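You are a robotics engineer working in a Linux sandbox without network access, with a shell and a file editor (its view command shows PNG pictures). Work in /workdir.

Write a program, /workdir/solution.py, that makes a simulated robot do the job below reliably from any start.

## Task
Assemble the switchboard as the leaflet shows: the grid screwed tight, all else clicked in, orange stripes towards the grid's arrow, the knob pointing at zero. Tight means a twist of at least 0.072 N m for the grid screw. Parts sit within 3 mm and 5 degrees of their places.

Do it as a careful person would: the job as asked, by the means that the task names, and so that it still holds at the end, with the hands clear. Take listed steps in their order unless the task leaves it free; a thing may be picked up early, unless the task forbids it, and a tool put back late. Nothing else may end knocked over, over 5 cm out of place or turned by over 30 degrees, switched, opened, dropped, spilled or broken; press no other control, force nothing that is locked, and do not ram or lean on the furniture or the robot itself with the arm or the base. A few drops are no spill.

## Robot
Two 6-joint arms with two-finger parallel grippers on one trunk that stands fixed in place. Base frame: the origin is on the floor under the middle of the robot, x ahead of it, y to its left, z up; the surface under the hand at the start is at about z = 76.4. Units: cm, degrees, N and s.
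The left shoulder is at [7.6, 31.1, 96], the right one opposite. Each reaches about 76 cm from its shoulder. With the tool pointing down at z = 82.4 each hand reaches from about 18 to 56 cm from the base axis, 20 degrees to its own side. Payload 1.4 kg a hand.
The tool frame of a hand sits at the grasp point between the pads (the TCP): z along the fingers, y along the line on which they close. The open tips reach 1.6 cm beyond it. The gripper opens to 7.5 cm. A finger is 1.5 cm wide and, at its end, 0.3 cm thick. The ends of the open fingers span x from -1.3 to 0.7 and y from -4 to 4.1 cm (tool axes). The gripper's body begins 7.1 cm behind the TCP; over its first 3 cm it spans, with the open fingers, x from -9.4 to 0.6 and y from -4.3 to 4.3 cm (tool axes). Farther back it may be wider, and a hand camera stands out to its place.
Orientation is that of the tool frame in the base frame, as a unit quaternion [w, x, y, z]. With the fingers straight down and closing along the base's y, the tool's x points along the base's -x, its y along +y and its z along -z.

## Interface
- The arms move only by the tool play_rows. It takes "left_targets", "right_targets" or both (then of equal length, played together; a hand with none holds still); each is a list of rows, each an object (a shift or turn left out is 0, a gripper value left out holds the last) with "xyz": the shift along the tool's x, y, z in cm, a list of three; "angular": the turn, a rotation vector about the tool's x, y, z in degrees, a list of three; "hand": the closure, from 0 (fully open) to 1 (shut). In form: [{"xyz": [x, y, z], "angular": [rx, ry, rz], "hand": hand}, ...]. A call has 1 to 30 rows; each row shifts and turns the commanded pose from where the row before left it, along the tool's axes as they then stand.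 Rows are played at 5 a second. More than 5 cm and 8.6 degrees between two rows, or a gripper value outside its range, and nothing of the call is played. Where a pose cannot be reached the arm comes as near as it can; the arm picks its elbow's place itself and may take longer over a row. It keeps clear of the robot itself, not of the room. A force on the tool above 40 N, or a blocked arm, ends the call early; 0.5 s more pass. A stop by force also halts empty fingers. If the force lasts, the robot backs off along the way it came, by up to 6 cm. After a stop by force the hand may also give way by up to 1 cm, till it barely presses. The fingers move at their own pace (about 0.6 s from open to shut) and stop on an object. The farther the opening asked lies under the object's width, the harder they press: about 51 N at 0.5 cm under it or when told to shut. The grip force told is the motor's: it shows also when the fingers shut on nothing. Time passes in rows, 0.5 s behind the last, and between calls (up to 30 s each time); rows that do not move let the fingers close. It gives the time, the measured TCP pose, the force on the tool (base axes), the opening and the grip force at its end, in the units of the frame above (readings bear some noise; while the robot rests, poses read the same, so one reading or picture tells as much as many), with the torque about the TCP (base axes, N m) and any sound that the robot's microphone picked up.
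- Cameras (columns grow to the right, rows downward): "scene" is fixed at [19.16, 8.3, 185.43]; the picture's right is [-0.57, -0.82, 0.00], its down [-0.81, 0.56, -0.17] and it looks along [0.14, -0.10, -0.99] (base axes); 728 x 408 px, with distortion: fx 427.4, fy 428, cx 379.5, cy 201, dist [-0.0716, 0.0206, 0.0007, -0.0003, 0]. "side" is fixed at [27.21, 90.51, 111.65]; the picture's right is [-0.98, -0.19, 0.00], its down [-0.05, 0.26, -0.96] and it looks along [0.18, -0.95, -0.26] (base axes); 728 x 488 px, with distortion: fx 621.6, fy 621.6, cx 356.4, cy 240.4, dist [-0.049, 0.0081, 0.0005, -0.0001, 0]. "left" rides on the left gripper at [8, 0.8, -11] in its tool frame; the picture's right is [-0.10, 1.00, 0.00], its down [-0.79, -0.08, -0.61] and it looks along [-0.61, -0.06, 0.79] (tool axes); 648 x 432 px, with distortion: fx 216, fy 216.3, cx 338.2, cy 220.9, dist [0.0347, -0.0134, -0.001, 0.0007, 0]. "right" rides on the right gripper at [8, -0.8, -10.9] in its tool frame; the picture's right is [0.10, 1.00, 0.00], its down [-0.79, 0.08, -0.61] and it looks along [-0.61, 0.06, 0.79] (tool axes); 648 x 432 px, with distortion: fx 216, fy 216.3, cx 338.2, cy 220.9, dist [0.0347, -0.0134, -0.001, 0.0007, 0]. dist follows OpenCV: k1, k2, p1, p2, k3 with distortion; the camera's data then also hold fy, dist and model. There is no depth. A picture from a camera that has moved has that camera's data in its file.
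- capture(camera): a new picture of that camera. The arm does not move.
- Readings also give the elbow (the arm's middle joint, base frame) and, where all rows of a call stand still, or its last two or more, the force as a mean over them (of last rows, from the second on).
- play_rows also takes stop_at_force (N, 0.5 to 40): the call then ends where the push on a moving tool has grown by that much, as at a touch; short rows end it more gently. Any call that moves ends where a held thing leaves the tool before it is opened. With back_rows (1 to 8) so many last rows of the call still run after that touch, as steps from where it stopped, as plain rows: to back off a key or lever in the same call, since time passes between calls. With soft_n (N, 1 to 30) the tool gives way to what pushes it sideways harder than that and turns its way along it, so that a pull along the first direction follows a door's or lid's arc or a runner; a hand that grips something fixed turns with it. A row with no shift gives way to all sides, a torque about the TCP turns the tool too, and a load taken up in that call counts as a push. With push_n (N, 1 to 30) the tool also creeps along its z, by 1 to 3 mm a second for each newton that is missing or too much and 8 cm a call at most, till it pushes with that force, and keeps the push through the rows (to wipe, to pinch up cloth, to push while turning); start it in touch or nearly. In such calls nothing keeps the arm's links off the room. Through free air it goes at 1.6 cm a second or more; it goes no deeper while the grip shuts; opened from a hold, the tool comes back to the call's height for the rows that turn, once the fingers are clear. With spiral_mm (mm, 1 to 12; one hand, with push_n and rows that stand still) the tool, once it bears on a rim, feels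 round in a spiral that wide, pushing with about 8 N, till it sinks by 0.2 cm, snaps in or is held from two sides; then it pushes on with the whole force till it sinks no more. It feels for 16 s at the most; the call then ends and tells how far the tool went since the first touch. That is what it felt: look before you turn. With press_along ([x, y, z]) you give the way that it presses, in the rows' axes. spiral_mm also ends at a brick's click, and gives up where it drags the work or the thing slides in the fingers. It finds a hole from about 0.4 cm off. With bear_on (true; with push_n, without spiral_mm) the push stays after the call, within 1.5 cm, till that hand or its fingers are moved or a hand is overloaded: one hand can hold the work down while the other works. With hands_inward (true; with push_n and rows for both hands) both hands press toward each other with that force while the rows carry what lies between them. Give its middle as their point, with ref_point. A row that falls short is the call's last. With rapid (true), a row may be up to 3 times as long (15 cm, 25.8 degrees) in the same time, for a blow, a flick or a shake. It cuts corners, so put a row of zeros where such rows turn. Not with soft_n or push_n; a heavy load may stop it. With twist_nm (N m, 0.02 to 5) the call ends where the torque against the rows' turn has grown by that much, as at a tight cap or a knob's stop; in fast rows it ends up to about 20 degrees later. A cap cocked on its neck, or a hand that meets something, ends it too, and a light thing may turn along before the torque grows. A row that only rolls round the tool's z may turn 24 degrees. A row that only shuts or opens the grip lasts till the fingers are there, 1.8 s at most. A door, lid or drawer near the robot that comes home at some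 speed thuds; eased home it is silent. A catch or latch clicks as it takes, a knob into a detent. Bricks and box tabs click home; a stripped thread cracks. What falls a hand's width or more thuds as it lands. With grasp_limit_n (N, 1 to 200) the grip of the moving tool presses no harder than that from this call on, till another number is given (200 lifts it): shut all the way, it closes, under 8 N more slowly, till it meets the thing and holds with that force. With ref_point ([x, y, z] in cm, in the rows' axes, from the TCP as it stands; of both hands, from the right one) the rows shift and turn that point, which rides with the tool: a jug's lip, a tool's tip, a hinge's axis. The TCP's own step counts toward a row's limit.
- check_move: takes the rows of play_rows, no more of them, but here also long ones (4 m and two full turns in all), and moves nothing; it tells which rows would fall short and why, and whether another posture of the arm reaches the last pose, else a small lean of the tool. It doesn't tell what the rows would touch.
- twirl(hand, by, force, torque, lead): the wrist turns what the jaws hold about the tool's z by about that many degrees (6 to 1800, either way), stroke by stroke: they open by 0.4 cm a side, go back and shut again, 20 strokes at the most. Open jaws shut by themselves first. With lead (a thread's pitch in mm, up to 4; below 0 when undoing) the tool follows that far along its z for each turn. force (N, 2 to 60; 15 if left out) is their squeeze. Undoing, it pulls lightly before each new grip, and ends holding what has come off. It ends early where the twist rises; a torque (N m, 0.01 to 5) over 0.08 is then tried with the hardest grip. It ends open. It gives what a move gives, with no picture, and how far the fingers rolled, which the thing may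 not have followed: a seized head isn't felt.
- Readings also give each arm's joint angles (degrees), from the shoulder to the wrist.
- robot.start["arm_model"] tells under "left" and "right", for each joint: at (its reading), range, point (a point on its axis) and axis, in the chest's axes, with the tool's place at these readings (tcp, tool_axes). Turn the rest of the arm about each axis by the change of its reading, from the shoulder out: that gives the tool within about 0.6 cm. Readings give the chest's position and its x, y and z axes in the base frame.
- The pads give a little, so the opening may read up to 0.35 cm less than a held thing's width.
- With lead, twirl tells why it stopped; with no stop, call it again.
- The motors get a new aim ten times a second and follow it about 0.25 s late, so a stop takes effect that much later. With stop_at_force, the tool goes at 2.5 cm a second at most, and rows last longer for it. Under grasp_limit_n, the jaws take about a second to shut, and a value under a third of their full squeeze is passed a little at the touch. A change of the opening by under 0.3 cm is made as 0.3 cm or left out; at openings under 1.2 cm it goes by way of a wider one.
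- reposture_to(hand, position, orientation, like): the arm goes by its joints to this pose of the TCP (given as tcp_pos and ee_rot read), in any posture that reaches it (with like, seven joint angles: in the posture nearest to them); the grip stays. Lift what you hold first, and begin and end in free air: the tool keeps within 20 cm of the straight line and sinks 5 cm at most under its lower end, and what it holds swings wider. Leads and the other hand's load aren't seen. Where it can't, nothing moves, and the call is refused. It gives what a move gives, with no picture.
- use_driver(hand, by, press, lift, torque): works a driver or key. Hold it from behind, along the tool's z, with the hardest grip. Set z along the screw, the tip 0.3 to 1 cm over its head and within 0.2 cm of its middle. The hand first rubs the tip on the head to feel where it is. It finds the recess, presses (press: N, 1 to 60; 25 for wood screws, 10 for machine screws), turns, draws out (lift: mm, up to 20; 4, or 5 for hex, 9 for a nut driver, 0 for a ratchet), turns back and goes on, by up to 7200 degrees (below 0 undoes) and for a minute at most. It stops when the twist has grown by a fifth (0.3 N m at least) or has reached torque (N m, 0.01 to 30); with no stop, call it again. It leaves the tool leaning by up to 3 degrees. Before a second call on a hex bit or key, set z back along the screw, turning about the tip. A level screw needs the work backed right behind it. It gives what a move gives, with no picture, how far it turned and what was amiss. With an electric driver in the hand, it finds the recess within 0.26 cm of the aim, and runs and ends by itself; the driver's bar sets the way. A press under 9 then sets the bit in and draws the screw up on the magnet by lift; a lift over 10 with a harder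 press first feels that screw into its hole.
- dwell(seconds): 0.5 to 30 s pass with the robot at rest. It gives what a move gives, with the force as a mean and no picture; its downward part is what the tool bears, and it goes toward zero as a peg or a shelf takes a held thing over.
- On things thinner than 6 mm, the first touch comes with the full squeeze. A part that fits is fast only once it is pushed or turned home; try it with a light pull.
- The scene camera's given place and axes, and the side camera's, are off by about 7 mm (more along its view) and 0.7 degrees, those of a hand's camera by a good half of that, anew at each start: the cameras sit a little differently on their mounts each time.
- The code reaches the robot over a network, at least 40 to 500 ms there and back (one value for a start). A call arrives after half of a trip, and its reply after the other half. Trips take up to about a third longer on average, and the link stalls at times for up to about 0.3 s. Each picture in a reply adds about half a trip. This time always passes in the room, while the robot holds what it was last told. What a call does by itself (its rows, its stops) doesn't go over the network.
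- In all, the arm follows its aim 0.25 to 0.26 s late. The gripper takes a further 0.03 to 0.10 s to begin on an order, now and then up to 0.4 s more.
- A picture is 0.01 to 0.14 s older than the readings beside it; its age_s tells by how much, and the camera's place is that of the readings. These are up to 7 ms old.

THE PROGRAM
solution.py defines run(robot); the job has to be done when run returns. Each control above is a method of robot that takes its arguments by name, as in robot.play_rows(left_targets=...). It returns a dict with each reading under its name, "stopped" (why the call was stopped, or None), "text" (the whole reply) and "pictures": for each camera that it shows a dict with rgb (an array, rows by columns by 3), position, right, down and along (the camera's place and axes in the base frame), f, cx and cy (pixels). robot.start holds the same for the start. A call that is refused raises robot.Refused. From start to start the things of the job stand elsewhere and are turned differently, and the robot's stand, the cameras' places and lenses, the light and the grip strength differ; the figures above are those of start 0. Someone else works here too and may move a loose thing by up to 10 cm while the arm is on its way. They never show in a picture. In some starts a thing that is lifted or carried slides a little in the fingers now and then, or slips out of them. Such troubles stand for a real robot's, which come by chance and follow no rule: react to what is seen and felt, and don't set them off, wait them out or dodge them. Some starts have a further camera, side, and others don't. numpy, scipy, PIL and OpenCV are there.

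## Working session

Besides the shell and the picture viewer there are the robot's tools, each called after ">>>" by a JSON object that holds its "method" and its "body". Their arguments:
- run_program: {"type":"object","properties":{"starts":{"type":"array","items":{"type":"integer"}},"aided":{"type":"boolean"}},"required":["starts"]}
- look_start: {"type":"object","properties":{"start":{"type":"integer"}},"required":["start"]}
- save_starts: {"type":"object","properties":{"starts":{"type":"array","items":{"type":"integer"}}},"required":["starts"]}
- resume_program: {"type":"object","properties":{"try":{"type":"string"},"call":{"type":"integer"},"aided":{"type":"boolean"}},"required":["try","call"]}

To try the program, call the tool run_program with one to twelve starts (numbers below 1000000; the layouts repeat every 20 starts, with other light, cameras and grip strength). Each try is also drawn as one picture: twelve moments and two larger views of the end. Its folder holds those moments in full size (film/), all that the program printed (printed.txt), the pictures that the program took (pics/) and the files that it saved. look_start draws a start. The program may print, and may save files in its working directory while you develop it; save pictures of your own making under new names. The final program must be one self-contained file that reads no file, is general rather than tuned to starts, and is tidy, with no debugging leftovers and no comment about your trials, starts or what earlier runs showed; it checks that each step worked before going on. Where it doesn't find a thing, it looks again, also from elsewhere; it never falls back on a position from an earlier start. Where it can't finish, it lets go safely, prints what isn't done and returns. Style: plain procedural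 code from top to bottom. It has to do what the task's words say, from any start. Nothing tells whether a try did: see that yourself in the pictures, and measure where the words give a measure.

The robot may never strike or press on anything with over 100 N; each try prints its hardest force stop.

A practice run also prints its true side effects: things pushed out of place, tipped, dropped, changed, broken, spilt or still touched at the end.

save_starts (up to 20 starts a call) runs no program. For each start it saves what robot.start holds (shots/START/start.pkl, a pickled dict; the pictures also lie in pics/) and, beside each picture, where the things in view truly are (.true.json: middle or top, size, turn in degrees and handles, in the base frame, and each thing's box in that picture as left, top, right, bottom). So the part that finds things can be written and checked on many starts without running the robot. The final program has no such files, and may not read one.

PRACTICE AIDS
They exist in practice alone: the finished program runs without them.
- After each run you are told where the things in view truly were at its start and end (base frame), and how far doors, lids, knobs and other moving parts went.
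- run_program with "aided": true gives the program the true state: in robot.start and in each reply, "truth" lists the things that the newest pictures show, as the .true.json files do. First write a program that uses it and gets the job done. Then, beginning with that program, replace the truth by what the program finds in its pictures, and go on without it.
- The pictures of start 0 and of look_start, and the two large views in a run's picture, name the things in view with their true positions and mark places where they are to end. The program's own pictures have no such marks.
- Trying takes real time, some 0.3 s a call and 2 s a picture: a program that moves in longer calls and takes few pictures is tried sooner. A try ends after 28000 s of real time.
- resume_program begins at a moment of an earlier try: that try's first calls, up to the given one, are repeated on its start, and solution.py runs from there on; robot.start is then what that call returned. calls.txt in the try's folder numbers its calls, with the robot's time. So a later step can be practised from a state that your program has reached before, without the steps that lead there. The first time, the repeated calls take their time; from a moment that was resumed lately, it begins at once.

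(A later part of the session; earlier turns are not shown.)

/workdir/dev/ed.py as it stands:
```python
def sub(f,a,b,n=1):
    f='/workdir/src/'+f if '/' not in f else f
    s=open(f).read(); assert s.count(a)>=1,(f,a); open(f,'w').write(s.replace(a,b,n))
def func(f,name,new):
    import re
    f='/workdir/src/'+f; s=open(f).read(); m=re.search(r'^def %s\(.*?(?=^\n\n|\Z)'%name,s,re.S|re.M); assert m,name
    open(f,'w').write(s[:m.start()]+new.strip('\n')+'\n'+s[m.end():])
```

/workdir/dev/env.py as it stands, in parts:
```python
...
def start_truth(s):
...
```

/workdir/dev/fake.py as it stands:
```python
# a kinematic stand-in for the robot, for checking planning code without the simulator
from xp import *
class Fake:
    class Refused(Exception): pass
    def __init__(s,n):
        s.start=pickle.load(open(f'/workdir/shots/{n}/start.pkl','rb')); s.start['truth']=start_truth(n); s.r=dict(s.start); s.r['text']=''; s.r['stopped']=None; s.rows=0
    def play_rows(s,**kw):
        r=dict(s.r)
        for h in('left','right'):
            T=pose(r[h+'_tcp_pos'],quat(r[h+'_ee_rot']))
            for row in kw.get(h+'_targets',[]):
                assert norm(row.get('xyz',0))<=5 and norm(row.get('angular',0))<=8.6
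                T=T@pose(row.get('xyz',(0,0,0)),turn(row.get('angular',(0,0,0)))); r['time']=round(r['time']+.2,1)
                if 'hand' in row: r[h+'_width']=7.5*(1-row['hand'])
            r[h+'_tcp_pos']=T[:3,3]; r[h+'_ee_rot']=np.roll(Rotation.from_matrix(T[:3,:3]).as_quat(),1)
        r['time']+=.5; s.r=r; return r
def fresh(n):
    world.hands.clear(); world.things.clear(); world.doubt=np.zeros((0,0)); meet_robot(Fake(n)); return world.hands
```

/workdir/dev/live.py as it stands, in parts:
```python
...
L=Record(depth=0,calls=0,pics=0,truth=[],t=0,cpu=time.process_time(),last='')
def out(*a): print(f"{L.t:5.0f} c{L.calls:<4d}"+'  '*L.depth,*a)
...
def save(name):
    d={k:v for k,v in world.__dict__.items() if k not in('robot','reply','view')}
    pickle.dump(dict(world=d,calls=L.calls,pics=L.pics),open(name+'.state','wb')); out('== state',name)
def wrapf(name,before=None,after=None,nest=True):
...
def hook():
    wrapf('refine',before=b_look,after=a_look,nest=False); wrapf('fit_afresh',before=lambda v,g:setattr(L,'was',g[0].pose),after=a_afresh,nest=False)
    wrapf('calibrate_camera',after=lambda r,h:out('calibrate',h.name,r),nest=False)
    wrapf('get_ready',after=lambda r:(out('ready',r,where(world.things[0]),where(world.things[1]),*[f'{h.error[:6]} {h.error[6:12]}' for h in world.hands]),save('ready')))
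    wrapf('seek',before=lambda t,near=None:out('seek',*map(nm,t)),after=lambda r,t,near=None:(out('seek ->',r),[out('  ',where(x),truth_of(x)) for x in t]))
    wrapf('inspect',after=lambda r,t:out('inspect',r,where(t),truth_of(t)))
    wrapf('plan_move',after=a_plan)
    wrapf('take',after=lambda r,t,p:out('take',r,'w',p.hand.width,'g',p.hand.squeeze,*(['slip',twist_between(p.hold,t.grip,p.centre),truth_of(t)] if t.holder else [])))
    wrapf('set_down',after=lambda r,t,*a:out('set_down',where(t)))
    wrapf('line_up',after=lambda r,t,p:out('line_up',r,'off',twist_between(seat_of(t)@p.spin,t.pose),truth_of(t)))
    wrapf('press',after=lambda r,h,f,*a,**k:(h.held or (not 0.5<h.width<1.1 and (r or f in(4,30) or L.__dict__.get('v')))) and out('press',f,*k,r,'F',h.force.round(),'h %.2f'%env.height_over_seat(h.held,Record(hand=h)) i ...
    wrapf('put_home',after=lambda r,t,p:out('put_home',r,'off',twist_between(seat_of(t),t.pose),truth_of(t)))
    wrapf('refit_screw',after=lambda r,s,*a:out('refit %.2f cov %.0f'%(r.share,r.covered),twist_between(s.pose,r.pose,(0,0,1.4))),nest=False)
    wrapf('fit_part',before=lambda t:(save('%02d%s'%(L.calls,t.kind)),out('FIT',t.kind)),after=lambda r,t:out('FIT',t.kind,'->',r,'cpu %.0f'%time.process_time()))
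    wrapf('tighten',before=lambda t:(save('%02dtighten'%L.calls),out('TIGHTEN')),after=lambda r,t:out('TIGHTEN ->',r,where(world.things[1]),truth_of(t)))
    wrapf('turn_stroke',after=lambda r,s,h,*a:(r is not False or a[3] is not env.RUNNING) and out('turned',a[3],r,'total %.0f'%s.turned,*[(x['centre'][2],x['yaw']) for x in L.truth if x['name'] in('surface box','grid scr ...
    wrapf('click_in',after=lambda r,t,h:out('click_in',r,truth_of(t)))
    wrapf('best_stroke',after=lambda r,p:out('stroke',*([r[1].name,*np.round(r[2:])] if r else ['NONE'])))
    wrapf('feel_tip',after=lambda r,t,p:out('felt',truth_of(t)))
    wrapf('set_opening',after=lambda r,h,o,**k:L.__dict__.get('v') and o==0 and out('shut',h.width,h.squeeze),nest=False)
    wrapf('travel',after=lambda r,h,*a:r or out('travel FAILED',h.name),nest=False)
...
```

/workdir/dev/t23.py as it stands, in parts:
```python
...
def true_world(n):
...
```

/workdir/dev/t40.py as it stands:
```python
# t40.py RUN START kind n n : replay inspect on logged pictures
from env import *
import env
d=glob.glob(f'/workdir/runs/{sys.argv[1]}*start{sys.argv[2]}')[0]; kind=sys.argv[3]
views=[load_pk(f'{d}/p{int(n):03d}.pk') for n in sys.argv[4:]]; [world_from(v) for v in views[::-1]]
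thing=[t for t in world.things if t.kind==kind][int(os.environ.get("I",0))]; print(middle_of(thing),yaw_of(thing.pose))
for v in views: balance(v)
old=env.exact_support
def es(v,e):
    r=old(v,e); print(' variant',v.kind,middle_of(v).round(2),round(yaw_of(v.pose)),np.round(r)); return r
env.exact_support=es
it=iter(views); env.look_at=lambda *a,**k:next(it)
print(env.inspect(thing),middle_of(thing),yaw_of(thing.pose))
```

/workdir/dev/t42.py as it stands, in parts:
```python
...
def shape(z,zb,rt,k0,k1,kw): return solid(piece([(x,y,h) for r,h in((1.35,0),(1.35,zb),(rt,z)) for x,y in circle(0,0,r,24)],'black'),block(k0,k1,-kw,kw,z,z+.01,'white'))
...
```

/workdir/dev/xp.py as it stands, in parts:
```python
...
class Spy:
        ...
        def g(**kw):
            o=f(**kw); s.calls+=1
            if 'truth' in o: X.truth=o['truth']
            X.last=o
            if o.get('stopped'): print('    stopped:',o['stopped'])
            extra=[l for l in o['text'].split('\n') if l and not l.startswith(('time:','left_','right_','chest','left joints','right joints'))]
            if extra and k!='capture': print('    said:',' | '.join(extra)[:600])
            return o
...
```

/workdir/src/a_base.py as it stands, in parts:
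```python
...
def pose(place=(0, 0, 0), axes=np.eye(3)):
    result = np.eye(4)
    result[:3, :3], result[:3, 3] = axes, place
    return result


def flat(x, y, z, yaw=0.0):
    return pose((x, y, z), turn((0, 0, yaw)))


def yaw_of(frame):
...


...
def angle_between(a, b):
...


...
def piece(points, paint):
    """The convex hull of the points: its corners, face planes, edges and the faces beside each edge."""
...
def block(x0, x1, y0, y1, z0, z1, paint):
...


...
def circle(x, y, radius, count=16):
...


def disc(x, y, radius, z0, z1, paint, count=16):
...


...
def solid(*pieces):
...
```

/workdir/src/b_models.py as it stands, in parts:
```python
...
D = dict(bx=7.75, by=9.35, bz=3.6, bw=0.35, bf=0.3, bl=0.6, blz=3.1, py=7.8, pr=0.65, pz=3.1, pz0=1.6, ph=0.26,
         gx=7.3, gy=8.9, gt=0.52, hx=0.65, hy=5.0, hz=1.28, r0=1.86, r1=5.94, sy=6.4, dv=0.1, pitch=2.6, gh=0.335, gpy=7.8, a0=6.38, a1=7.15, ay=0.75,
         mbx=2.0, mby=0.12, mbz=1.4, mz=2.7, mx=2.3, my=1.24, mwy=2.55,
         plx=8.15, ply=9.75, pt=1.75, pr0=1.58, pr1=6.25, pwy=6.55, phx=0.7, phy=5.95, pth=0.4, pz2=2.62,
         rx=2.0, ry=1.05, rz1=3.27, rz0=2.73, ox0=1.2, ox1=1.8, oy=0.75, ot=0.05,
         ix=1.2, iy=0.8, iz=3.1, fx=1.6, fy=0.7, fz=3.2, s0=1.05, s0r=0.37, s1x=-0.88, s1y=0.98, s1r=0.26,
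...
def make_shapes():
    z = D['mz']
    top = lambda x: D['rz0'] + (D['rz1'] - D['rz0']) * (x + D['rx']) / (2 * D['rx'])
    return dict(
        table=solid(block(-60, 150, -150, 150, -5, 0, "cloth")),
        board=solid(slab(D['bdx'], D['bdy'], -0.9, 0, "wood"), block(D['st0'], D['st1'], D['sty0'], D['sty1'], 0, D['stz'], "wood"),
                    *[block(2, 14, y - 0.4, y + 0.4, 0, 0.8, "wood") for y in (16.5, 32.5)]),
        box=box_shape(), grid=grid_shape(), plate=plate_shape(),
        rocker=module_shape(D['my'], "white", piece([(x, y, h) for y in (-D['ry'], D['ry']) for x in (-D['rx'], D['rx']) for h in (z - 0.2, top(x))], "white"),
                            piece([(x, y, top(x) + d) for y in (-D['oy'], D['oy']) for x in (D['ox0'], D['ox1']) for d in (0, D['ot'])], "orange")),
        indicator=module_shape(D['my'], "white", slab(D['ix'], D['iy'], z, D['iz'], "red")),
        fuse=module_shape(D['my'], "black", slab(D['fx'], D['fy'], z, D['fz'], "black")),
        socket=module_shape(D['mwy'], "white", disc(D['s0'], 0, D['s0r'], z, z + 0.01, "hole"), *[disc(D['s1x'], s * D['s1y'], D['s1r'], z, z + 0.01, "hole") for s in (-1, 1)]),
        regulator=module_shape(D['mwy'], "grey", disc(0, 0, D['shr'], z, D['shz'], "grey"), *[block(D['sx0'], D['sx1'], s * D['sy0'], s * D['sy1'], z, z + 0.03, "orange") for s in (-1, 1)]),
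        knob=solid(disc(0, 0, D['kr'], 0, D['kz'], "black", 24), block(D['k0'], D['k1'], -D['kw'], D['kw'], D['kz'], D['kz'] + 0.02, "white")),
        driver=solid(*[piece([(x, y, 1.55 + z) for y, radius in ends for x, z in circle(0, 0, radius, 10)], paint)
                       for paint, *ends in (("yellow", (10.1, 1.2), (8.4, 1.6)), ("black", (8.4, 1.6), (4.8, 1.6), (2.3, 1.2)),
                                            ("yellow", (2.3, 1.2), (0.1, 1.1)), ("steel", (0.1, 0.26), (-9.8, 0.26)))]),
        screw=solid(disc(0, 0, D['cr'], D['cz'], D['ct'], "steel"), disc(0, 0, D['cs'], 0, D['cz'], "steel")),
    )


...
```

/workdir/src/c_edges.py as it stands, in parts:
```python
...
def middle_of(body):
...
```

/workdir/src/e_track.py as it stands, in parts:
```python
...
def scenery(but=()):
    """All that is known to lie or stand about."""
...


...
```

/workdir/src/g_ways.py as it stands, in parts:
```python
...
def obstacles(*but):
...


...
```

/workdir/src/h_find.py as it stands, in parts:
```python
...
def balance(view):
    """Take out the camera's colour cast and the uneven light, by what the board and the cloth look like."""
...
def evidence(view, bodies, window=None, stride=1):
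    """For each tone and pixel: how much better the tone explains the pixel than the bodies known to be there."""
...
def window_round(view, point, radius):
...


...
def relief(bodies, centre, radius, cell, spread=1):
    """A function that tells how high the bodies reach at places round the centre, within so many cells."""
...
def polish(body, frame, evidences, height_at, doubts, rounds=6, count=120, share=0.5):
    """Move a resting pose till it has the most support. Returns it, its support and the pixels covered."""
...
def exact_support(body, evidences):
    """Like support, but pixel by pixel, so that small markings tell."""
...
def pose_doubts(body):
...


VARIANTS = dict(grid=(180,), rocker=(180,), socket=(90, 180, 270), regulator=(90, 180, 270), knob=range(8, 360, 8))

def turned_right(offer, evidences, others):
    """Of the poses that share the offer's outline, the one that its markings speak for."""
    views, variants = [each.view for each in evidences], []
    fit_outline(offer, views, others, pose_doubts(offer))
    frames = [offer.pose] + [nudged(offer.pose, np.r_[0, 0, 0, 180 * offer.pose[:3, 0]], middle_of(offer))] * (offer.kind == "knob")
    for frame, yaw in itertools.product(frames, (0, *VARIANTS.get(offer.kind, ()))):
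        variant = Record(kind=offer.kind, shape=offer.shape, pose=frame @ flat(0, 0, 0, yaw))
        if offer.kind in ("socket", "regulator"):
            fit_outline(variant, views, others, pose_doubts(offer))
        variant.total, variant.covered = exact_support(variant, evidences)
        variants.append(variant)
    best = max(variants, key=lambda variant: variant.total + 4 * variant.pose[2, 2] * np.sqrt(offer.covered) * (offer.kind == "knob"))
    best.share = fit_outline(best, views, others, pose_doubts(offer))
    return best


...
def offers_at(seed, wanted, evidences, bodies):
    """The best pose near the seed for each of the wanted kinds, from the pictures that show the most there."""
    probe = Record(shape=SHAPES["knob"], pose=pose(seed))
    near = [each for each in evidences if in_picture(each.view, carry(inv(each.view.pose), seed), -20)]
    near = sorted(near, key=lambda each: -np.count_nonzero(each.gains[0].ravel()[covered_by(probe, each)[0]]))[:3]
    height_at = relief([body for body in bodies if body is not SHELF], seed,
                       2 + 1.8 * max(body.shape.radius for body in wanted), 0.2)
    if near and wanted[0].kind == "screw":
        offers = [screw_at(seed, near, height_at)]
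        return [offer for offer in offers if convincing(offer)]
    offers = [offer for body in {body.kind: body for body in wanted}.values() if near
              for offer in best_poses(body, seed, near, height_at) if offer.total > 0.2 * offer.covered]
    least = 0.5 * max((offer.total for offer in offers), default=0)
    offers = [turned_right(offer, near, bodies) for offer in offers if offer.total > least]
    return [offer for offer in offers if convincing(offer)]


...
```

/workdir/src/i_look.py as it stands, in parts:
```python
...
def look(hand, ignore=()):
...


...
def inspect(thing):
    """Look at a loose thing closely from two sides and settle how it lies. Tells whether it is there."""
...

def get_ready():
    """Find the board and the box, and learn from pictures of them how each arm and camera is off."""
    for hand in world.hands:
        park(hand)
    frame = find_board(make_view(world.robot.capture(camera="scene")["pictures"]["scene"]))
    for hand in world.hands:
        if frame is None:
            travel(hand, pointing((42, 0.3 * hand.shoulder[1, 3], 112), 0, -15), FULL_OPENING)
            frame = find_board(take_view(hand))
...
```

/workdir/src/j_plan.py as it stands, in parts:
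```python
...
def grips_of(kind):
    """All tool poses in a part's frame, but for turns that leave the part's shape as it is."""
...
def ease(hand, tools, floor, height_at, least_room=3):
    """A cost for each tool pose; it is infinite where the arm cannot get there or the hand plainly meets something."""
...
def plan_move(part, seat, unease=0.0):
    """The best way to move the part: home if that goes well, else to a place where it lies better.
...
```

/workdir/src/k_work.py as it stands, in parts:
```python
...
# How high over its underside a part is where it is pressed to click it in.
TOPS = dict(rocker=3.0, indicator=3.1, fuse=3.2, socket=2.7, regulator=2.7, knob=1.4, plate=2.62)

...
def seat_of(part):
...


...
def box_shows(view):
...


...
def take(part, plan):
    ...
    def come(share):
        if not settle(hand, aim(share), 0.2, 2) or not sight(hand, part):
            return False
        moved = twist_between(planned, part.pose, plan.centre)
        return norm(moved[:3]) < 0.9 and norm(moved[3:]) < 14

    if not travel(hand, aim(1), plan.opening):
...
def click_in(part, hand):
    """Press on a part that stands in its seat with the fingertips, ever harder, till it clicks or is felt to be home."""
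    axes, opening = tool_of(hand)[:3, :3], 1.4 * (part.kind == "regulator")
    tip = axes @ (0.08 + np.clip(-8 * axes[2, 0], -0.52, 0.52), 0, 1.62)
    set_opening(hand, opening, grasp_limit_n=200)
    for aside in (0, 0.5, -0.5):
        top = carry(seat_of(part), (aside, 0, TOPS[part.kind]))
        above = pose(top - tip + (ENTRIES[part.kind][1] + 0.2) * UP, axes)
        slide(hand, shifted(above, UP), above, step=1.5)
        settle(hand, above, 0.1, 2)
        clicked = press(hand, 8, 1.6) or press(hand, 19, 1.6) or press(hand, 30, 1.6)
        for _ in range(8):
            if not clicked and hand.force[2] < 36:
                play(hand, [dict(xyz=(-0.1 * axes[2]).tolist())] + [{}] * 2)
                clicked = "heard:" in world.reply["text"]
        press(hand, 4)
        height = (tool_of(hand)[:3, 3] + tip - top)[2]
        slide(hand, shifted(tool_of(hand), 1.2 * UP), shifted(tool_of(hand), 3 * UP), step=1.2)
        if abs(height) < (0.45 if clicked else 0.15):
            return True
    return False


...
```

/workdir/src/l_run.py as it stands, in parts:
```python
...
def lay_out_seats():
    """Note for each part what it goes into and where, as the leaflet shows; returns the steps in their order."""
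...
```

```bash
cd /workdir/dev && python - <<'E'
from ed import *
sub('b_models.py','''knob=solid(disc(0, 0, D['kr'], 0, D['kz'], "black", 24), block(D['k0'], D['k1'], -D['kw'], D['kw'], D['kz'], D['kz'] + 0.02, "white")),''',
'''knob=solid(piece([(x, y, h) for radius, h in ((1.35, 0), (1.35, 1.36), (1.19, 1.57)) for x, y in circle(0, 0, radius, 24)], "black"),
                   block(0.2, 1.16, -0.11, 0.11, 1.57, 1.58, "white")),''')
sub('h_find.py','def turned_right(offer, evidences, others):','def turned_right(offer, evidences, others, height_at):')
sub('h_find.py','''        if offer.kind in ("socket", "regulator"):
''','''        if offer.kind in ("rocker", "socket", "regulator"):
            variant = polish(offer, variant.pose, evidences, height_at, pose_doubts(offer) * (1.5, 1.5, 1, 1, 1, 1), 5, 80)
''')
sub('h_find.py','turned_right(offer, near, bodies)','turned_right(offer, near, bodies, height_at)')
sub('i_look.py','''def get_ready():''','''def faces_right(part, view):
    """Whether the picture shows the part's markings where they are thought to be, rather than on another side."""
    balance(view)
    evidences = [evidence(view, scenery([part]), window_round(view, middle_of(part), part.shape.radius + 1))]
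    totals = [exact_support(Record(shape=part.shape, pose=part.pose @ flat(0, 0, 0, yaw)), evidences)[0]
              for yaw in (0, *(range(20, 341, 20) if part.kind == "knob" else [180]))]
    return part.kind not in VARIANTS or totals[0] > max(totals[1:]) - 10


def get_ready():''')
sub('k_work.py','''        return norm(moved[:3]) < 0.9 and norm(moved[3:]) < 14
''','''        return norm(moved[:3]) < 0.9 and norm(moved[3:]) < 14 and (share < 1 or not plan.home or faces_right(part, world.view))
''')
sub('k_work.py','knob=1.4,','knob=1.57,')
sub('k_work.py','''    for aside in (0, 0.5, -0.5):
''','''    for aside in (0, 0.5, -0.5):
        if aside and not box_shows(look(hand, [part])):
            return False
''')
sub('/workdir/dev/live.py',"    wrapf('best_stroke'","""    old=env.exact_support; L.es=[]
    def es(*a): r=old(*a); L.es.append(r[0]); return r
    env.exact_support=es
    wrapf('faces_right',before=lambda *a:L.es.clear(),after=lambda r,t,v:t.kind in VARIANTS and (not r or L.es[0]-max(L.es[1:])<150) and out('faces',r,'%.0f vs %.0f'%(L.es[0],max(L.es[1:]))),nest=False)
    wrapf('best_stroke'""")
E
time python t40.py 031 3 regulator 187 188
```

```text
[ 38.81904891 -24.9852651   79.32760769] -4.611826616304541
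 variant regulator [ 38.84 -24.95  79.23] 176 [13438.  7883.]
 variant regulator [ 38.61 -25.15  79.45] -94 [11192.  8143.]
 variant regulator [ 38.83 -24.96  79.25] -4 [15484.  7923.]
 variant regulator [ 39.09 -25.2   79.27] 86 [11522.  7983.]
True [ 38.83345941 -24.95440558  79.24047954] -4.30731653776034
real	0m2.837s
user	0m2.568s
sys	0m0.216s
```

>>> {"method": "resume_program", "body": {"try": "runs/030_start3", "call": 884, "aided": true}}

```text
start 3: the program ran to its end; ended at 1824 s after 122 calls; force stops 0; side effects: none; picture: runs/032_start3/film.png
truly, at the start (base frame, cm): surface box middle [39.5, 2.0, 79.1], turned -90.0 degrees; module grid middle [53.0, 26.5, 78.8], turned -90.0 degrees; grid screw middle [58.5, -2.8, 78.1], turned -90.0 degrees; grid screw middle [62.7, -11.0, 77.2], turned -62.0 degrees; rocker switch module middle [38.0, 17.0, 79.0], turned -90.0 degrees; rocker switch module middle [38.0, 22.8, 79.0], turned -90.0 degrees; rocker switch module middle [38.0, 28.6, 79.0], turned -90.0 degrees; rocker switch module middle [38.0, 34.4, 79.0], turned -90.0 degrees; red indicator module middle [26.5, -14.4, 78.2], turned 180.0 degrees; black fuse module middle [31.3, -21.6, 78.5], turned 144.0 degrees; three-pin module middle [32.6, -29.6, 78.7], turned -84.0 degrees; fan regulator module middle [39.5, -25.4, 79.1], turned -95.0 degrees; regulator knob middle [39.8, -18.9, 78.1], turned -14.0 degrees; face plate middle [53.5, -23.5, 78.7], turned -90.0 degrees; switchboard kit board middle [45.0, 2.0, 77.2], turned -90.0 degrees; cross screwdriver middle [52.5, 1.9, 78.8], turned -90.0 degrees
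truly, at the end (base frame, cm): surface box middle [39.5, 4.3, 79.1], turned -89.0 degrees; module grid middle [39.5, 4.4, 81.1], turned -89.0 degrees; grid screw middle [39.4, 12.1, 80.5], turned 110.0 degrees; rocker switch module middle [43.4, 9.6, 81.2], turned -89.0 degrees; rocker switch module middle [43.4, 7.0, 81.2], turned -89.0 degrees; rocker switch module middle [43.5, 4.4, 81.2], turned -89.0 degrees; rocker switch module middle [43.5, 1.8, 81.2], turned -90.0 degrees; red indicator module middle [43.5, -0.8, 81.0], turned 91.0 degrees; black fuse module middle [35.7, 4.3, 81.1], turned 91.0 degrees; three-pin module middle [35.6, 8.2, 80.9], turned -89.0 degrees; fan regulator module middle [35.7, 0.4, 81.4], turned -89.0 degrees; regulator knob middle [35.7, 0.4, 83.2], turned -90.0 degrees; face plate middle [39.5, 4.4, 81.8], turned -89.0 degrees; switchboard kit board middle [45.0, 2.0, 77.2], turned -90.0 degrees; cross screwdriver middle [52.5, 2.0, 78.8], turned -89.0 degrees; switchboard leaflet middle [74.0, 2.0, 89.7], turned -90.0 degrees
```

```bash
cd /workdir && ./lg 032 | grep -v -e 'shut' -e '\. p.*fuse$' -e '\. p.*grid$'
```

```text
c884 FIT regulator
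c888 inspect True regulator[38.8, -25.0, 79.2] yaw -5 tilt 2 TRUE d[-0.26 -0.15 0.11] yaw -5 tilt 0
c888 plan right HOME cost 0.8 tilt 7 hold 6 w4.6 open 6.2 pad [0.1 1.08] away [0. 0. 3.5]
c899 take True w 4.52 g 50.8 slip [0.04 0. 0.01 -0.01 -0.09 0.18] TRUE d[-0.27 -0.15 0.18] yaw -5 tilt 0
c918 line_up True off [-0.07 -0.15 1.65 -0.21 0.05 0.29] TRUE d[0.02 -0.11 0.06] yaw 1 tilt 1
c920 press 4 False F [-0. 0. 1.] h 0.08
c927 press 8 False F [-0. 1. 5.] z 84.25
c928 press 19 True F [-0. 4. 17.] z 83.90
c929 press 4 False F [-1. 1. 7.] z 84.11
c930 click_in True TRUE d[0.04 -0.06 0.1] yaw 1 tilt 0
c930 put_home True off [-0. 0. 0. -0. -0. -0.] TRUE d[0.04 -0.06 0.1] yaw 1 tilt 0
c930 FIT regulator -> True cpu 10
c930 FIT knob
c934 inspect True knob[39.1, -18.5, 78.3] yaw 76 tilt 1 TRUE d[-0.01 -0.04 -0.02] yaw 76 tilt 0
c934 plan right HOME cost 0.6 tilt 11 hold 12 w2.7 open 4.3 pad [0.1 1.08] away [0. 0. 3.5]
c936 faces True 1381 vs 1281
c945 take True w 2.58 g 50.6 slip [-0.1 -0. -0.13 -0.15 0.47 0.01] TRUE d[0.04 -0.07 0.07] yaw 76 tilt 0
c956 line_up True off [-0.02 -0.06 1.26 0.01 -0.15 -0.22] TRUE d[0. 0.07 -0.01] yaw 1 tilt 0
c958 press 4 False F [0. -1. 3.] h 0.14
c963 press 8 False F [1. -1. 6.] z 85.89
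c964 press 19 False F [3. -4. 18.] z 85.71
c965 press 30 True F [4. -7. 27.] z 85.15
c966 press 4 False F [1. -3. 11.] z 85.79
c967 click_in True TRUE d[-0.02 -0.09 0.05] yaw 0 tilt 0
c967 put_home True off [-0. -0. 0. -0. -0. 0.] TRUE d[-0.02 -0.09 0.05] yaw 0 tilt 0
c967 FIT knob -> True cpu 22
c967 FIT plate
c971 inspect True plate[52.7, -22.9, 78.8] yaw 0 tilt 0 TRUE d[-0.14 -0.13 0.05] yaw 0 tilt 0
c971 plan right HOME cost 1.4 tilt 6 hold 6 w1.4 open 3.0 pad [0.4 1.22] away [0. 0. 3.5]
c983 take True w 1.5 g 50.7 slip [0.09 0.07 0.07 -0.03 -0.09 0.02] TRUE d[-0.2 0.07 0.04] yaw 0 tilt 0
c984 said: right hand out of reach, approached as far as the arm can: row 7 (row 7: joint 4 at its end (1 is at the shoulder); short by 1.0 cm and 0.0 degrees)
c995 line_up True off [-0.04 -0.03 2.22 0.04 0.16 -0.08] TRUE d[-0.03 -0.08 0.04] yaw -0 tilt 0
c997 press 4 False F [1. 1. -0.] h 0.52
c1002 press 8 False F [0. 0. 6.] z 85.03
c1003 press 19 False F [-0. 1. 17.] z 84.82
c1004 press 30 True F [-2. 1. 27.] z 84.34
c1005 press 4 False F [-2. -0. 12.] z 84.89
c1006 click_in True TRUE d[-0.07 -0.02 0.16] yaw 1 tilt 0
c1006 put_home True off [0. 0. 0. 0. 0. -0.] TRUE d[-0.07 -0.02 0.16] yaw 1 tilt 0
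c1006 FIT plate -> True cpu 34
c1006 END cpu 34 pics 212
```

```bash
cd /workdir
ls runs/032_start3 runs/032_start3/film; python -c "
from PIL import Image
im=Image.open('runs/032_start3/film.png'); print(im.size); w,h=im.size; im.crop((0,int(h*.58),w,h)).save('v/t.png')"
```

```text
runs/032_start3:
884regulator.state
930knob.state
967plate.state
calls.txt
film
film.png
log.txt
p187.pk
p188.pk
p189.pk
p190.pk
p191.pk
p192.pk
p193.pk
p194.pk
p195.pk
p196.pk
p197.pk
p198.pk
p199.pk
p200.pk
p201.pk
p202.pk
p203.pk
p204.pk
p205.pk
p206.pk
p207.pk
p208.pk
p209.pk
p210.pk
p211.pk
p212.pk
pics
printed.txt
solution.py

runs/032_start3/film:
00_1628s.png
01_1628s.png
02_1714s.png
03_1714s.png
04_1714s.png
05_1714s.png
06_1805s.png
07_1805s.png
08_1805s.png
09_1805s.png
10_1824s.png
11_1824s.png
(1280, 1000)
```

View /workdir/v/t.png

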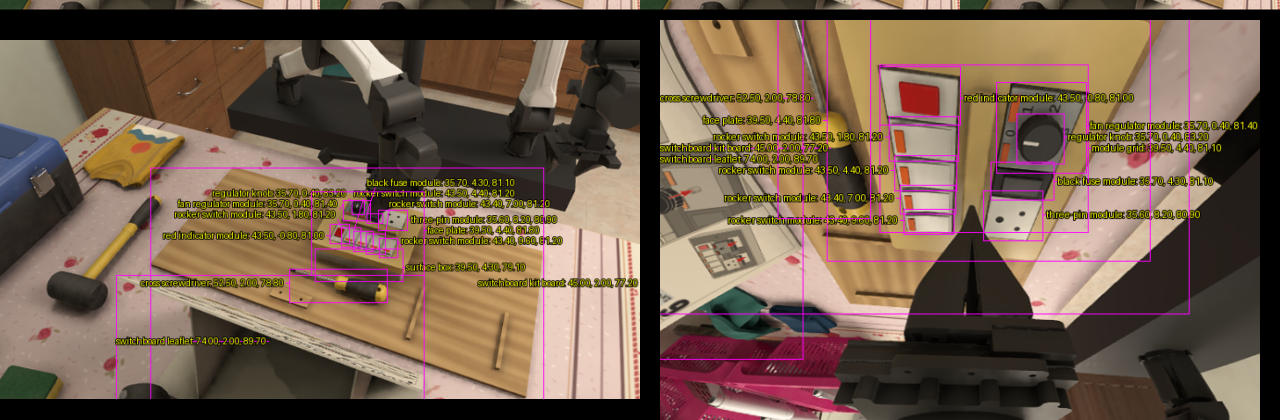

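```bash
cd /workdir && cat src/j_plan.py && cd dev && python t23.py 15 2>&1 | tail -16 | cut -c1-170
```

```text
# ---------------------------------------------------------------- choosing how to take a part and where to put it

# A pinch: the yaw of the hand about the part, the point between the pads, the width there, a cost,
# and whether the part can go home held like this.
PINCHES = dict(
    grid=[(90, (0, y, 1.0), 1.3, abs(y) / 7, True) for y in (-3.5, 0, 3.5)]
    + [(0, (x, 0, 0.26), 2.8, 1.5, True) for x in (-3.7, 3.7)],
    plate=[(90, (0, y, 2.27), 1.4, abs(y) / 7, True) for y in (-4, 0, 4)]
    + [(0, (x, y, 1.4), 3.2, 2, False) for x in (-4, 4) for y in (-8.15, 8.15)],
    knob=[(0, (0, 0, 0.85), 2.7, 0, True)],
    screw=[(0, (0, 0, 1.4), 0.8, 0, True), (0, (0, 0, 0.45), 0.35, 1, False)],
    **{kind: [(90, (0, 0, 2.05), 4.6, 0, True), (0, (0, 0, 2.05), 2 * SHAPES[kind].high[1], 0.7, False)]
       for kind in sum(LOOKALIKES, ())})

# Where on the pads that point may lie (the tool's x and z), and a cost.
CONTACTS = ((0.1, 1.08, 0), (-0.3, 1.08, 0.05), (0.15, 1.35, 0.2), (0.4, 1.22, 0.15), (-0.6, 0.98, 0.15),
            (0.52, 1.42, 0.5), (-0.33, 1.4, 0.5))
ROUND, EITHER_WAY = ("screw", "knob"), ("screw", "fuse", "indicator")
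STAGING_COST, BENCH = 2.5, np.array([40.0, 0.0, 0.0])


@functools.lru_cache(None)
def grips_of(kind):
    """All tool poses in a part's frame, but for turns that leave the part's shape as it is."""
    grips, body = [], Record(shape=SHAPES[kind], pose=np.eye(4))
    for yaw, centre, width, cost, final in PINCHES[kind]:
        pitch, contact = lattice(range(-180, 180, 4 if kind == "screw" else 6), range(len(CONTACTS))).T
        x, z, more = np.array(CONTACTS)[contact.astype(int)].T
        tools = pointing(centre, yaw, pitch) @ poses(-np.c_[x, 0 * x, z], np.eye(3))
        free = clearance(world.hands[0], tools, width + 0.5, [body]) > 0.07
        grips += [Record(tool=tools[k], centre=np.array(centre, float), yaw=yaw, width=width,
                         cost=cost + more[k] if free[k] else np.inf, final=final and free[k] and abs(pitch[k]) < 55)
                  for k in range(len(tools))]
    return grips


def ease(hand, tools, floor, height_at, least_room=3):
    """A cost for each tool pose; it is infinite where the arm cannot get there or the hand plainly meets something."""
    points, berth = hand_points(hand, 1.5)
    outer, bulk = ConvexHull(points).vertices, np.vstack([PALM_POINTS[::3], carry(hand.mount, CAMERA_POINTS)])
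    cost, some = np.full(tools.shape[:-2], np.inf), tools[..., 2, 2] < -0.5
    lowest = (tools[some][:, 2] @ np.c_[points[outer], np.ones(len(outer))].T - berth[outer]).min(1)
    some[some] = lowest > np.broadcast_to(floor, cost.shape)[some]
    tools = tools[some]
    room, tilt = joint_room(joints_for(hand, tools)), np.degrees(np.arccos(np.clip(-tools[:, 2, 2], -1, 1)))
    placed = bulk @ np.swapaxes(tools[:, :3, :3], 1, 2) + tools[:, None, :3, 3]
    fits = (room > least_room) & (placed[..., 2] > height_at(placed) + 0.6).all(1)
    cost[some] = np.where(fits, 6 / (np.abs(room) + 3) + 0.35 * (tilt / 45) ** 2, np.inf)
    return cost


def seat_costs(hand, part, tools, grips, height_at):
    """For each turn of the part and each grip: the cost of putting it home. A steep tool and camera are best."""
    cost = ease(hand, tools, BOARD_Z + 2, height_at, 4) + [0 if grip.final else np.inf for grip in grips]
    sight = -tools[..., 2, :3] @ unit((0, 0, 1.2) - hand.mount[:3, 3])
    tilt, slant = (np.degrees(np.arccos(np.clip(cosine, -1, 1))) for cosine in (-tools[..., 2, 2], sight))
    cost += (np.maximum(tilt - 20, 0) / 16) ** 2 + 0.6 * (slant / 45) ** 2
    widths = np.broadcast_to([grip.width for grip in grips], cost.shape)
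    for width in np.unique(widths[np.isfinite(cost)]):
        for opening in (width - 0.2, loose_opening(width)):
            some = np.isfinite(cost) & (widths == width)
            if some.any():
                cost[some] += np.where(clearance(hand, tools[some], opening, obstacles(part)) > 0.03, 0, np.inf)
    return cost


def loose_opening(width):
    return max(width + 0.55, 1.6)


def free_places(part, seat, height_at):
    """A few level places with room round them, handy for both arms, where the part can be set down: x, y, z, cost."""
    radius = norm(part.shape.high[:2])
    places = lattice(np.arange(20 + radius, 58, 1.5), np.arange(-42, 43, 1.5))
    level, reaches = height_at(places), np.arange(0, radius + 12, 0.7)
    rises = height_at(places[:, None, None] + np.array([circle(0, 0, reach, 24) for reach in reaches])) - level[:, None, None]
    uneven, crowded = (np.abs(rises) > 0.1).mean(2), (rises > 1.2).mean(2)
    cost = (6 * uneven[:, reaches < radius + 3.5].mean(1) + 4 * crowded.mean(1) + 0.8 * (level < BOARD_Z - 0.1)
            + norm(places - seat[:2, 3], axis=1) / 40 + (np.maximum(norm(places - (6, 0), axis=1) - 30, 0) / 25) ** 2
            + (places[:, 1] / 35) ** 2 + np.maximum(28 - places[:, 0], 0) / 4)
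    cost[uneven[:, reaches < radius + 1.3].any(1) | (level > BOARD_Z + 0.1)] = np.inf
    chosen = []
    while len(chosen) < 8 and np.isfinite(cost.min()):
        chosen.append(np.r_[places[cost.argmin()], level[cost.argmin()], cost.min()])
        cost[norm(places - chosen[-1][:2], axis=1) < 8] = np.inf
    return np.reshape(chosen, (-1, 4))


def stages_of(part, places, yaw):
    """Ways to set the part down when the hand has this yaw about it: the poses in which it is let go, slightly
    tipped perhaps, and those in which it comes to rest."""
    shape, axis = part.shape, turn((0, 0, yaw))[:, 1]
    rests = (78, -78) if part.kind == "screw" else (0,) if shape.radius > 6 else (0, 90, -90, 180)
    tips = (0, 20, -20, 42, -42) if part.kind == "screw" else (0,) if shape.radius > 6 else (0, 8, -8, 16, -16)
    place, heading, rest = lattice(range(len(places)), range(0, 360, 24), rests).T
    place = places[place.astype(int)]

    def frames(angles):
        axes = turns(2, heading) @ Rotation.from_rotvec(np.outer(np.radians(angles), axis)).as_matrix()
        lowest = (axes[:, 2] @ (shape.corners - shape.middle).T).min(1)
        return poses(place[:, :3] - np.outer(lowest, UP) - axes @ shape.middle, axes)

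    return Record(rest=frames(rest), release=np.array([frames(rest + tip * np.sign(rest + 0.1)) for tip in tips]),
                  floor=place[:, 2], cost=0.4 * place[:, 3] + np.abs(tips)[:, None] / max(max(tips), 1))


def onward_costs(stages, grips, seats, seat, height_at):
    """For each turn of the part: what it would cost to get it home from each stage, or a guess where it can't be."""
    useful = np.flatnonzero(np.isfinite(seats).any((0, 1)))
    tilt = np.degrees(np.arccos(np.clip(stages.rest[:, 2, 2], -1, 1)))
    best = np.tile(9 + tilt / 22 + norm(stages.rest[:, :2, 3] - seat[:2, 3], axis=1) / 12, (seats.shape[1], 1))
    for (index, hand), half in itertools.product(enumerate(world.hands), (0, 1)) if len(useful) else ():
        tools = stages.rest[:, None] @ (flat(0, 0, 0, 180 * half) @ np.array([grips[g].tool for g in useful]))
        picks = ease(hand, tools, stages.floor[:, None] + 0.03, height_at, 6) + [grips[g].cost for g in useful]
        turned = np.roll(seats[index], half * seats.shape[1] // 2, axis=0)[:, useful]
        best = np.minimum(best, (picks + turned[:, None]).min(2))
    return best


def way_out(hand, tool, opening, bodies, ways):
    """The first of the shifts by which the open hand can come to the tool pose and leave it."""
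    for way in ways:
        tools = poses(tool[:3, 3] + np.vstack([np.outer((0, 0.15, 0.4, 0.7, 1), way), way + UP]), tool[:3, :3])
        if (joint_room(joints_for(hand, tools[:-1])) > 1).all() and (clearance(hand, tools, opening, bodies) > 0.03).all():
            return way
    return None


def approach_of(hand, part, tool, width):
    """The opening with which to come to the part, and the shift that leads away from it; None if there is no room."""
    others, back = obstacles(part), -tool[:3, 2]
    sideways, corners = unit(np.cross(tool[:3, 1], UP)), carry(part.pose, part.shape.corners)
    sideways *= np.sign(sideways[0])
    ways = [3.5 * UP, 3.5 * back, 2 * UP + 2 * unit(back * (1, 1, 0)), 4 * sideways + 1.5 * UP, 5.5 * sideways + 0.1 * UP]
    least = min(0.9, gaps(corners, [SHELF]).min() - 0.12)
    ways = [way for way in ways if min(gaps(corners + shift, [SHELF]).min() for shift in (way / 3, way, way + 3 * UP)) > least]
    if clearance(hand, tool[None], width, others)[0] > 0.03:
        for opening in np.minimum(width + np.array([1.6, 0.9, 2.6]), FULL_OPENING):
            way = way_out(hand, tool, opening, others + [part], ways)
            if way is not None:
                return opening, way
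    return None


def best_stage(plan, part, stages, spin, turned, height_at):
    """Adds to the plan where to set the part down, should it not go home at once; returns the cost from there on."""
    plan.release = None
    if stages is not None:
        tools = stages.release @ inv(plan.hold @ turned)
        costs = STAGING_COST + stages.cost + stages.onward[spin] + ease(plan.hand, tools, stages.floor + 0.03, height_at)
        for at in zip(*np.unravel_index(np.argsort(costs, axis=None)[:6], costs.shape)):
            if costs[at] < np.inf and way_out(plan.hand, tools[at], plan.width + 1.2, obstacles(part), [3.5 * UP]) is not None:
                plan.release, plan.rest = tools[at], stages.rest[at[1]] @ inv(turned)
                plan.floor = stages.floor[at[1]]
                return costs[at]
    return np.inf


def plan_move(part, seat, unease=0.0):
    """The best way to move the part: home if that goes well, else to a place where it lies better.

    Unease adds chance to the costs, so that what has failed is not simply done again."""
    grips, spins = grips_of(part.kind), np.arange(0, 360, 15 if part.kind in ROUND else 180)
    turned = poses(np.zeros(3), turns(2, spins))
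    held = np.array([grip.tool for grip in grips])
    heights, wide_heights = relief(obstacles(part), BENCH, 60, 0.6), relief(obstacles(part), BENCH, 60, 1.0, 5)
    seats = np.array([seat_costs(hand, part, (seat @ turned)[:, None] @ held, grips, heights) for hand in world.hands])
    seat_spin = np.indices(seats.shape)[1]
    if part.kind in EITHER_WAY:
        seat_spin[:], seats[:] = seats.argmin(1)[:, None], seats.min(1)[:, None]
    places = free_places(part, seat, heights)
    stages = {yaw: stages_of(part, places, yaw) for yaw in {grip.yaw for grip in grips} if len(places)}
    for each in stages.values():
        each.onward = onward_costs(each, grips, seats, seat, wide_heights)
    least = STAGING_COST + min((each.onward.min() + each.cost.min() for each in stages.values()), default=np.inf)

    # A lying screw that is out of reach for a square pinch is fetched askew; the fingers turn it as they close.
    askew = range(-110, 115, 5) if part.kind == "screw" and abs(part.pose[2, 2]) < 0.96 else (0,)
    random, offers = np.random.default_rng(int(100 * unease)), []
    floor = min(carry(part.pose, part.shape.corners)[:, 2].min(), BOARD_Z) - 0.9 * (part.kind != "screw")
    for (index, hand), skew in itertools.product(enumerate(world.hands), askew):
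        pivot = carry(part.pose, grips[0].centre)
        frames = nudged(part.pose, np.r_[0, 0, 0, 0, 0, skew], pivot) @ turned
        level = np.argsort(np.abs(frames[:, 2, 1]))[:2 if skew else None]
        tools = frames[level, None] @ held
        picks = (ease(hand, tools, floor, heights, 1.5) + [grip.cost for grip in grips] + np.sqrt(abs(skew)) / 2 + 0.2 * hand.parked
                 + 4 * np.abs(tools[..., 2, 1]) + unease * random.random((len(level), len(grips) // len(CONTACTS))).repeat(len(CONTACTS), 1))
        direct = seats[index, level] + (np.inf if skew else 0)
        offers += [(picks[s, g] + min(direct[s, g], least), picks[s, g], direct[s, g], index, level[s], g, tools[s, g])
                   for s, g in np.argwhere(np.isfinite(picks))]
    best = Record(cost=np.inf)
    for bound, pick, direct, index, s, g, tool in sorted(offers, key=lambda offer: offer[0])[:4000]:
        if bound > best.cost - 0.1:
            break
        hand, grip = world.hands[index], grips[g]
        plan = Record(hand=hand, grip=inv(part.pose) @ tool, hold=inv(turned[s] @ grip.tool), width=grip.width,
                      centre=carry(turned[s], grip.centre), spin=flat(0, 0, 0, spins[seat_spin[index, s, g]] - spins[s]))
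        staged = best_stage(plan, part, stages.get(grip.yaw), s, turned[s], wide_heights)
        plan.cost, plan.home = pick + min(direct, staged), direct <= staged
        approach = approach_of(hand, part, tool, grip.width) if plan.cost < best.cost else None
        if approach is not None:
            best, (plan.opening, plan.away) = plan, approach
    return best if np.isfinite(best.cost) else None
15|23s|gri l36>H36:5.4|scr r46>(42,8)t78 r50>H28:2.0|scr r42>(42,-2)t78 r50>H28:1.9|roc r24>H24:2.4|roc r30>H30:3.1|roc l6>(32,0)t0 r18>H18:0.9|roc l6>(32,0)t0 r18>H18:0.
```

```bash
cd /workdir/dev && cat t23.py && python t23.py 15 | tr '|' '\n' | tail -4; cat > t43.py <<'E'
from fake import *
import env
fresh(15); parts=lay_out_seats()
for p in parts[:-1]: p.host=p.base; put(p,seat_of(p),np.zeros(6))
p=parts[-1]; print(middle_of(p),middle_of(world.things[1]),yaw_of(p.pose),[h.shoulder[:3,3] for h in world.hands])
G=grips_of('plate'); held=np.array([g.tool for g in G]); H=relief(obstacles(p),BENCH,60,.6); h=world.hands[1]
for s in (0,180):
    tools=p.pose@flat(0,0,0,s)@held; c=ease(h,tools,76.4,H,1.5)+[g.cost for g in G]; c0=ease(h,tools,76.4,H,1.5)
    print(s,np.isfinite(c).sum(),np.isfinite(c0).sum(),{(tuple(G[i].centre),round(angle_between(tools[i,:3,2],-UP))) for i in np.flatnonzero(np.isfinite(c0))})
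E
python t43.py | cut -c1-900
```

```text
# planner check on true layouts (kinematic)
from fake import *
SEATS=dict(rocker=[(3.9,y) for y in(5.2,2.6,0,-2.6)],fuse=[(-3.9,0)],indicator=[(3.9,-5.2)],socket=[(-3.9,3.9)],regulator=[(-3.9,-3.9)])
def true_world(n):
    fresh(n); B=truth_bodies(start_truth(n)); B.sort(key=lambda b:b.kind!='board'); T=start_truth(n)
    for b in B:
        fr=b.pose
        if b.kind=='screw' and b.tilt>5:
            t=min((t for t in T if t['name']=='grid screw'),key=lambda t:norm(middle_of(b)-t['centre'])); az=AZ.get((n,t['tilt'],t['yaw']),t['yaw']+127)
            R=turn((0,0,az))@turn((0,b.tilt,0)); fr=pose(middle_of(b)-R@b.shape.middle,R)
        add_thing(b.kind,fr,np.ones(6)*.1)
    add_thing('driver',world.things[0].pose@flat(7.5,0,0),np.ones(6)*.1)
    for t in world.things[1:]:
        low=carry(t.pose,t.shape.corners)[:,2].min()
        if low<TABLE_Z: t.pose=shifted(t.pose,(0,0,TABLE_Z-low))
AZ={(5,78,-9):118,(10,78,37):268,(15,78,55):288,(15,78,-89):39,(16,78,64):296,(16,78,-132):-5,(19,78,-49):185,(8,113,79):212,(9,30,-45):125,(10,108,-1):206}
if __name__=='__main__':
  for n in map(int,sys.argv[1:]):
    true_world(n); box,grid=the('box')[0],the('grid')[0]; G=box.pose@flat(0,0,3.1); t0=time.time(); out=[]
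    jobs=[(grid,G)]+[(s,G@flat(0,y,.1)) for s,y in zip(the('screw'),(7.8,-7.8))]
    for k in SEATS: jobs+=[(t,G@flat(x,y,-.88)) for t,(x,y) in zip(the(k),SEATS[k])]
    jobs+=[(the('knob')[0],G@flat(-3.9,-3.9,1.95)),(the('plate')[0],G@flat(0,0,-.07))]
    for part,seat in jobs:
        o=part.kind[:3]
        for k in range(4):
            p=plan_move(part,seat)
            if p is None: o+=' !!NONE'; break
            tl=angle_between((part.pose@p.grip)[:3,2],-UP)
            if p.home: o+=f" {p.hand.name[0]}{tl:.0f}>H{angle_between((seat@p.spin@p.grip)[:3,2],-UP):.0f}:{p.cost:.1f}"; break
            o+=f" {p.hand.name[0]}{tl:.0f}>({p.rest[0,3]:.0f},{p.rest[1,3]:.0f})t{angle_between(p.rest[:3,2],UP):.0f}"; part.pose=p.rest
        else: o+=' !!LOOP'
        part.pose=seat; out.append(o)
    print(n,f'{time.time()-t0:.0f}s',*out,sep='|')
soc r18>H18:1.1
reg r18>H18:0.9
kno r18>H18:0.8
pla !!NONETraceback (most recent call last):
  File "/workdir/dev/t43.py", line 3, in <module>
    fresh(15); parts=lay_out_seats()
                     ~~~~~~~~~~~~~^^
  File "/workdir/src/l_run.py", line 7, in lay_out_seats
    box, grid, plate, knob, regulator = (things_of(kind)[0] for kind in ("box", "grid", "plate", "knob", "regulator"))
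    ^^^^^^^^^^^^^^^^^^^^^^^^^^^^^^^^^
  File "/workdir/src/l_run.py", line 7, in <genexpr>
    box, grid, plate, knob, regulator = (things_of(kind)[0] for kind in ("box", "grid", "plate", "knob", "regulator"))
                                         ~~~~~~~~~~~~~~~^^^
IndexError: list index out of range
```

```bash
cd /workdir/dev && sed -i 's/^fresh(15);/from t23 import true_world\ntrue_world(15);/' t43.py && python t43.py | cut -c1-900; cd ..; python - <<'E'
import sys; sys.path.insert(0,'dev')
from env import *
print([(n,[ (x['centre'][:2],x['yaw']) for x in start_truth(n) if x['name']=='face plate'][0]) for n in range(20)])
E
./fn joint_room pointing
```

```text
[ 63.5 -38.5  78.7] [ 49.5 -13.   79.1] 0.0 [array([ 6.01, 30.  , 95.99]), array([  5.99, -30.  ,  95.99])]
0 118 128 {((np.float64(-4.0), np.float64(8.15), np.float64(1.4)), 12), ((np.float64(-4.0), np.float64(8.15), np.float64(1.4)), 18), ((np.float64(-4.0), np.float64(8.15), np.float64(1.4)), 24), ((np.float64(-4.0), np.float64(8.15), np.float64(1.4)), 30), ((np.float64(-4.0), np.float64(8.15), np.float64(1.4)), 36), ((np.float64(-4.0), np.float64(8.15), np.float64(1.4)), 42), ((np.float64(-4.0), np.float64(8.15), np.float64(1.4)), 48), ((np.float64(-4.0), np.float64(8.15), np.float64(1.4)), 54), ((np.float64(-4.0), np.float64(-8.15), np.float64(1.4)), 18), ((np.float64(4.0), np.float64(-8.15), np.float64(1.4)), 36), ((np.float64(-4.0), np.float64(-8.15), np.float64(1.4)), 24), ((np.float64(-4.0), np.float64(-8.15), np.float64(1.4)), 30), ((np.float64(4.0), np.float64(-8.15), np.float64(1.4)), 42), ((np.float64(4.0), np.float64(-8.15), np.float64(1.4)), 48), ((np.float64(-4.0), np.float64(-
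180 0 0 set()
[(0, ([58.5, -18.5], -90.0)), (1, ([53.5, -18.5], -90.0)), (2, ([58.5, -36.8], -89.0)), (3, ([53.5, -23.5], -90.0)), (4, ([49.1, -18.0], -90.0)), (5, ([53.5, -38.5], -90.0)), (6, ([53.5, -23.5], -90.0)), (7, ([53.5, -18.5], -90.0)), (8, ([53.5, -38.5], -90.0)), (9, ([58.5, -23.5], -90.0)), (10, ([53.5, -38.5], -90.0)), (11, ([48.5, -18.5], -90.0)), (12, ([53.7, -30.1], -90.0)), (13, ([58.5, -23.5], -90.0)), (14, ([53.5, -23.5], -90.0)), (15, ([63.5, -38.5], -90.0)), (16, ([48.4, -36.4], -87.0)), (17, ([52.2, -30.6], -89.0)), (18, ([48.5, -33.5], -90.0)), (19, ([47.9, -17.4], -88.0))]
def joint_room(joints):
    """Degrees left to the nearest joint limit, or to the stretched elbow."""
    room = np.minimum(joints - JOINT_LIMITS[0], JOINT_LIMITS[1] - joints).min(-1)
    return np.minimum(room, (joints[..., 2] - ELBOW_KINK - 14) / 2)

def pointing(place, yaw=0.0, pitch=0.0, lean=0.0):
    """A tool pose with the fingers down, its camera behind them as seen along yaw, tipped forward by pitch."""
    return poses(place, turns(2, yaw) @ turns(1, -np.asarray(pitch)) @ turns(0, lean) @ DOWN)
```

```bash
cd /workdir/dev && cat > t43.py <<'E'
from t23 import *
import env,collections
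true_world(15); parts=lay_out_seats()
for p in parts[:-1]: p.host=p.base; put(p,seat_of(p),np.zeros(6))
p=parts[-1]; C=collections.Counter()
for name in('approach_of','best_stage','free_places'):
    def w(*a,f=getattr(env,name),name=name):
        r=f(*a); C[name,(r is not None and r!=np.inf) if name!='free_places' else str(r.round(1))]+=1; return r
    setattr(env,name,w)
print(env.plan_move(p,seat_of(p))); print(C)
E
python t43.py | cut -c1-900
```

```text
None
Counter({('best_stage', False): 118, ('free_places', '[]'): 1})
```

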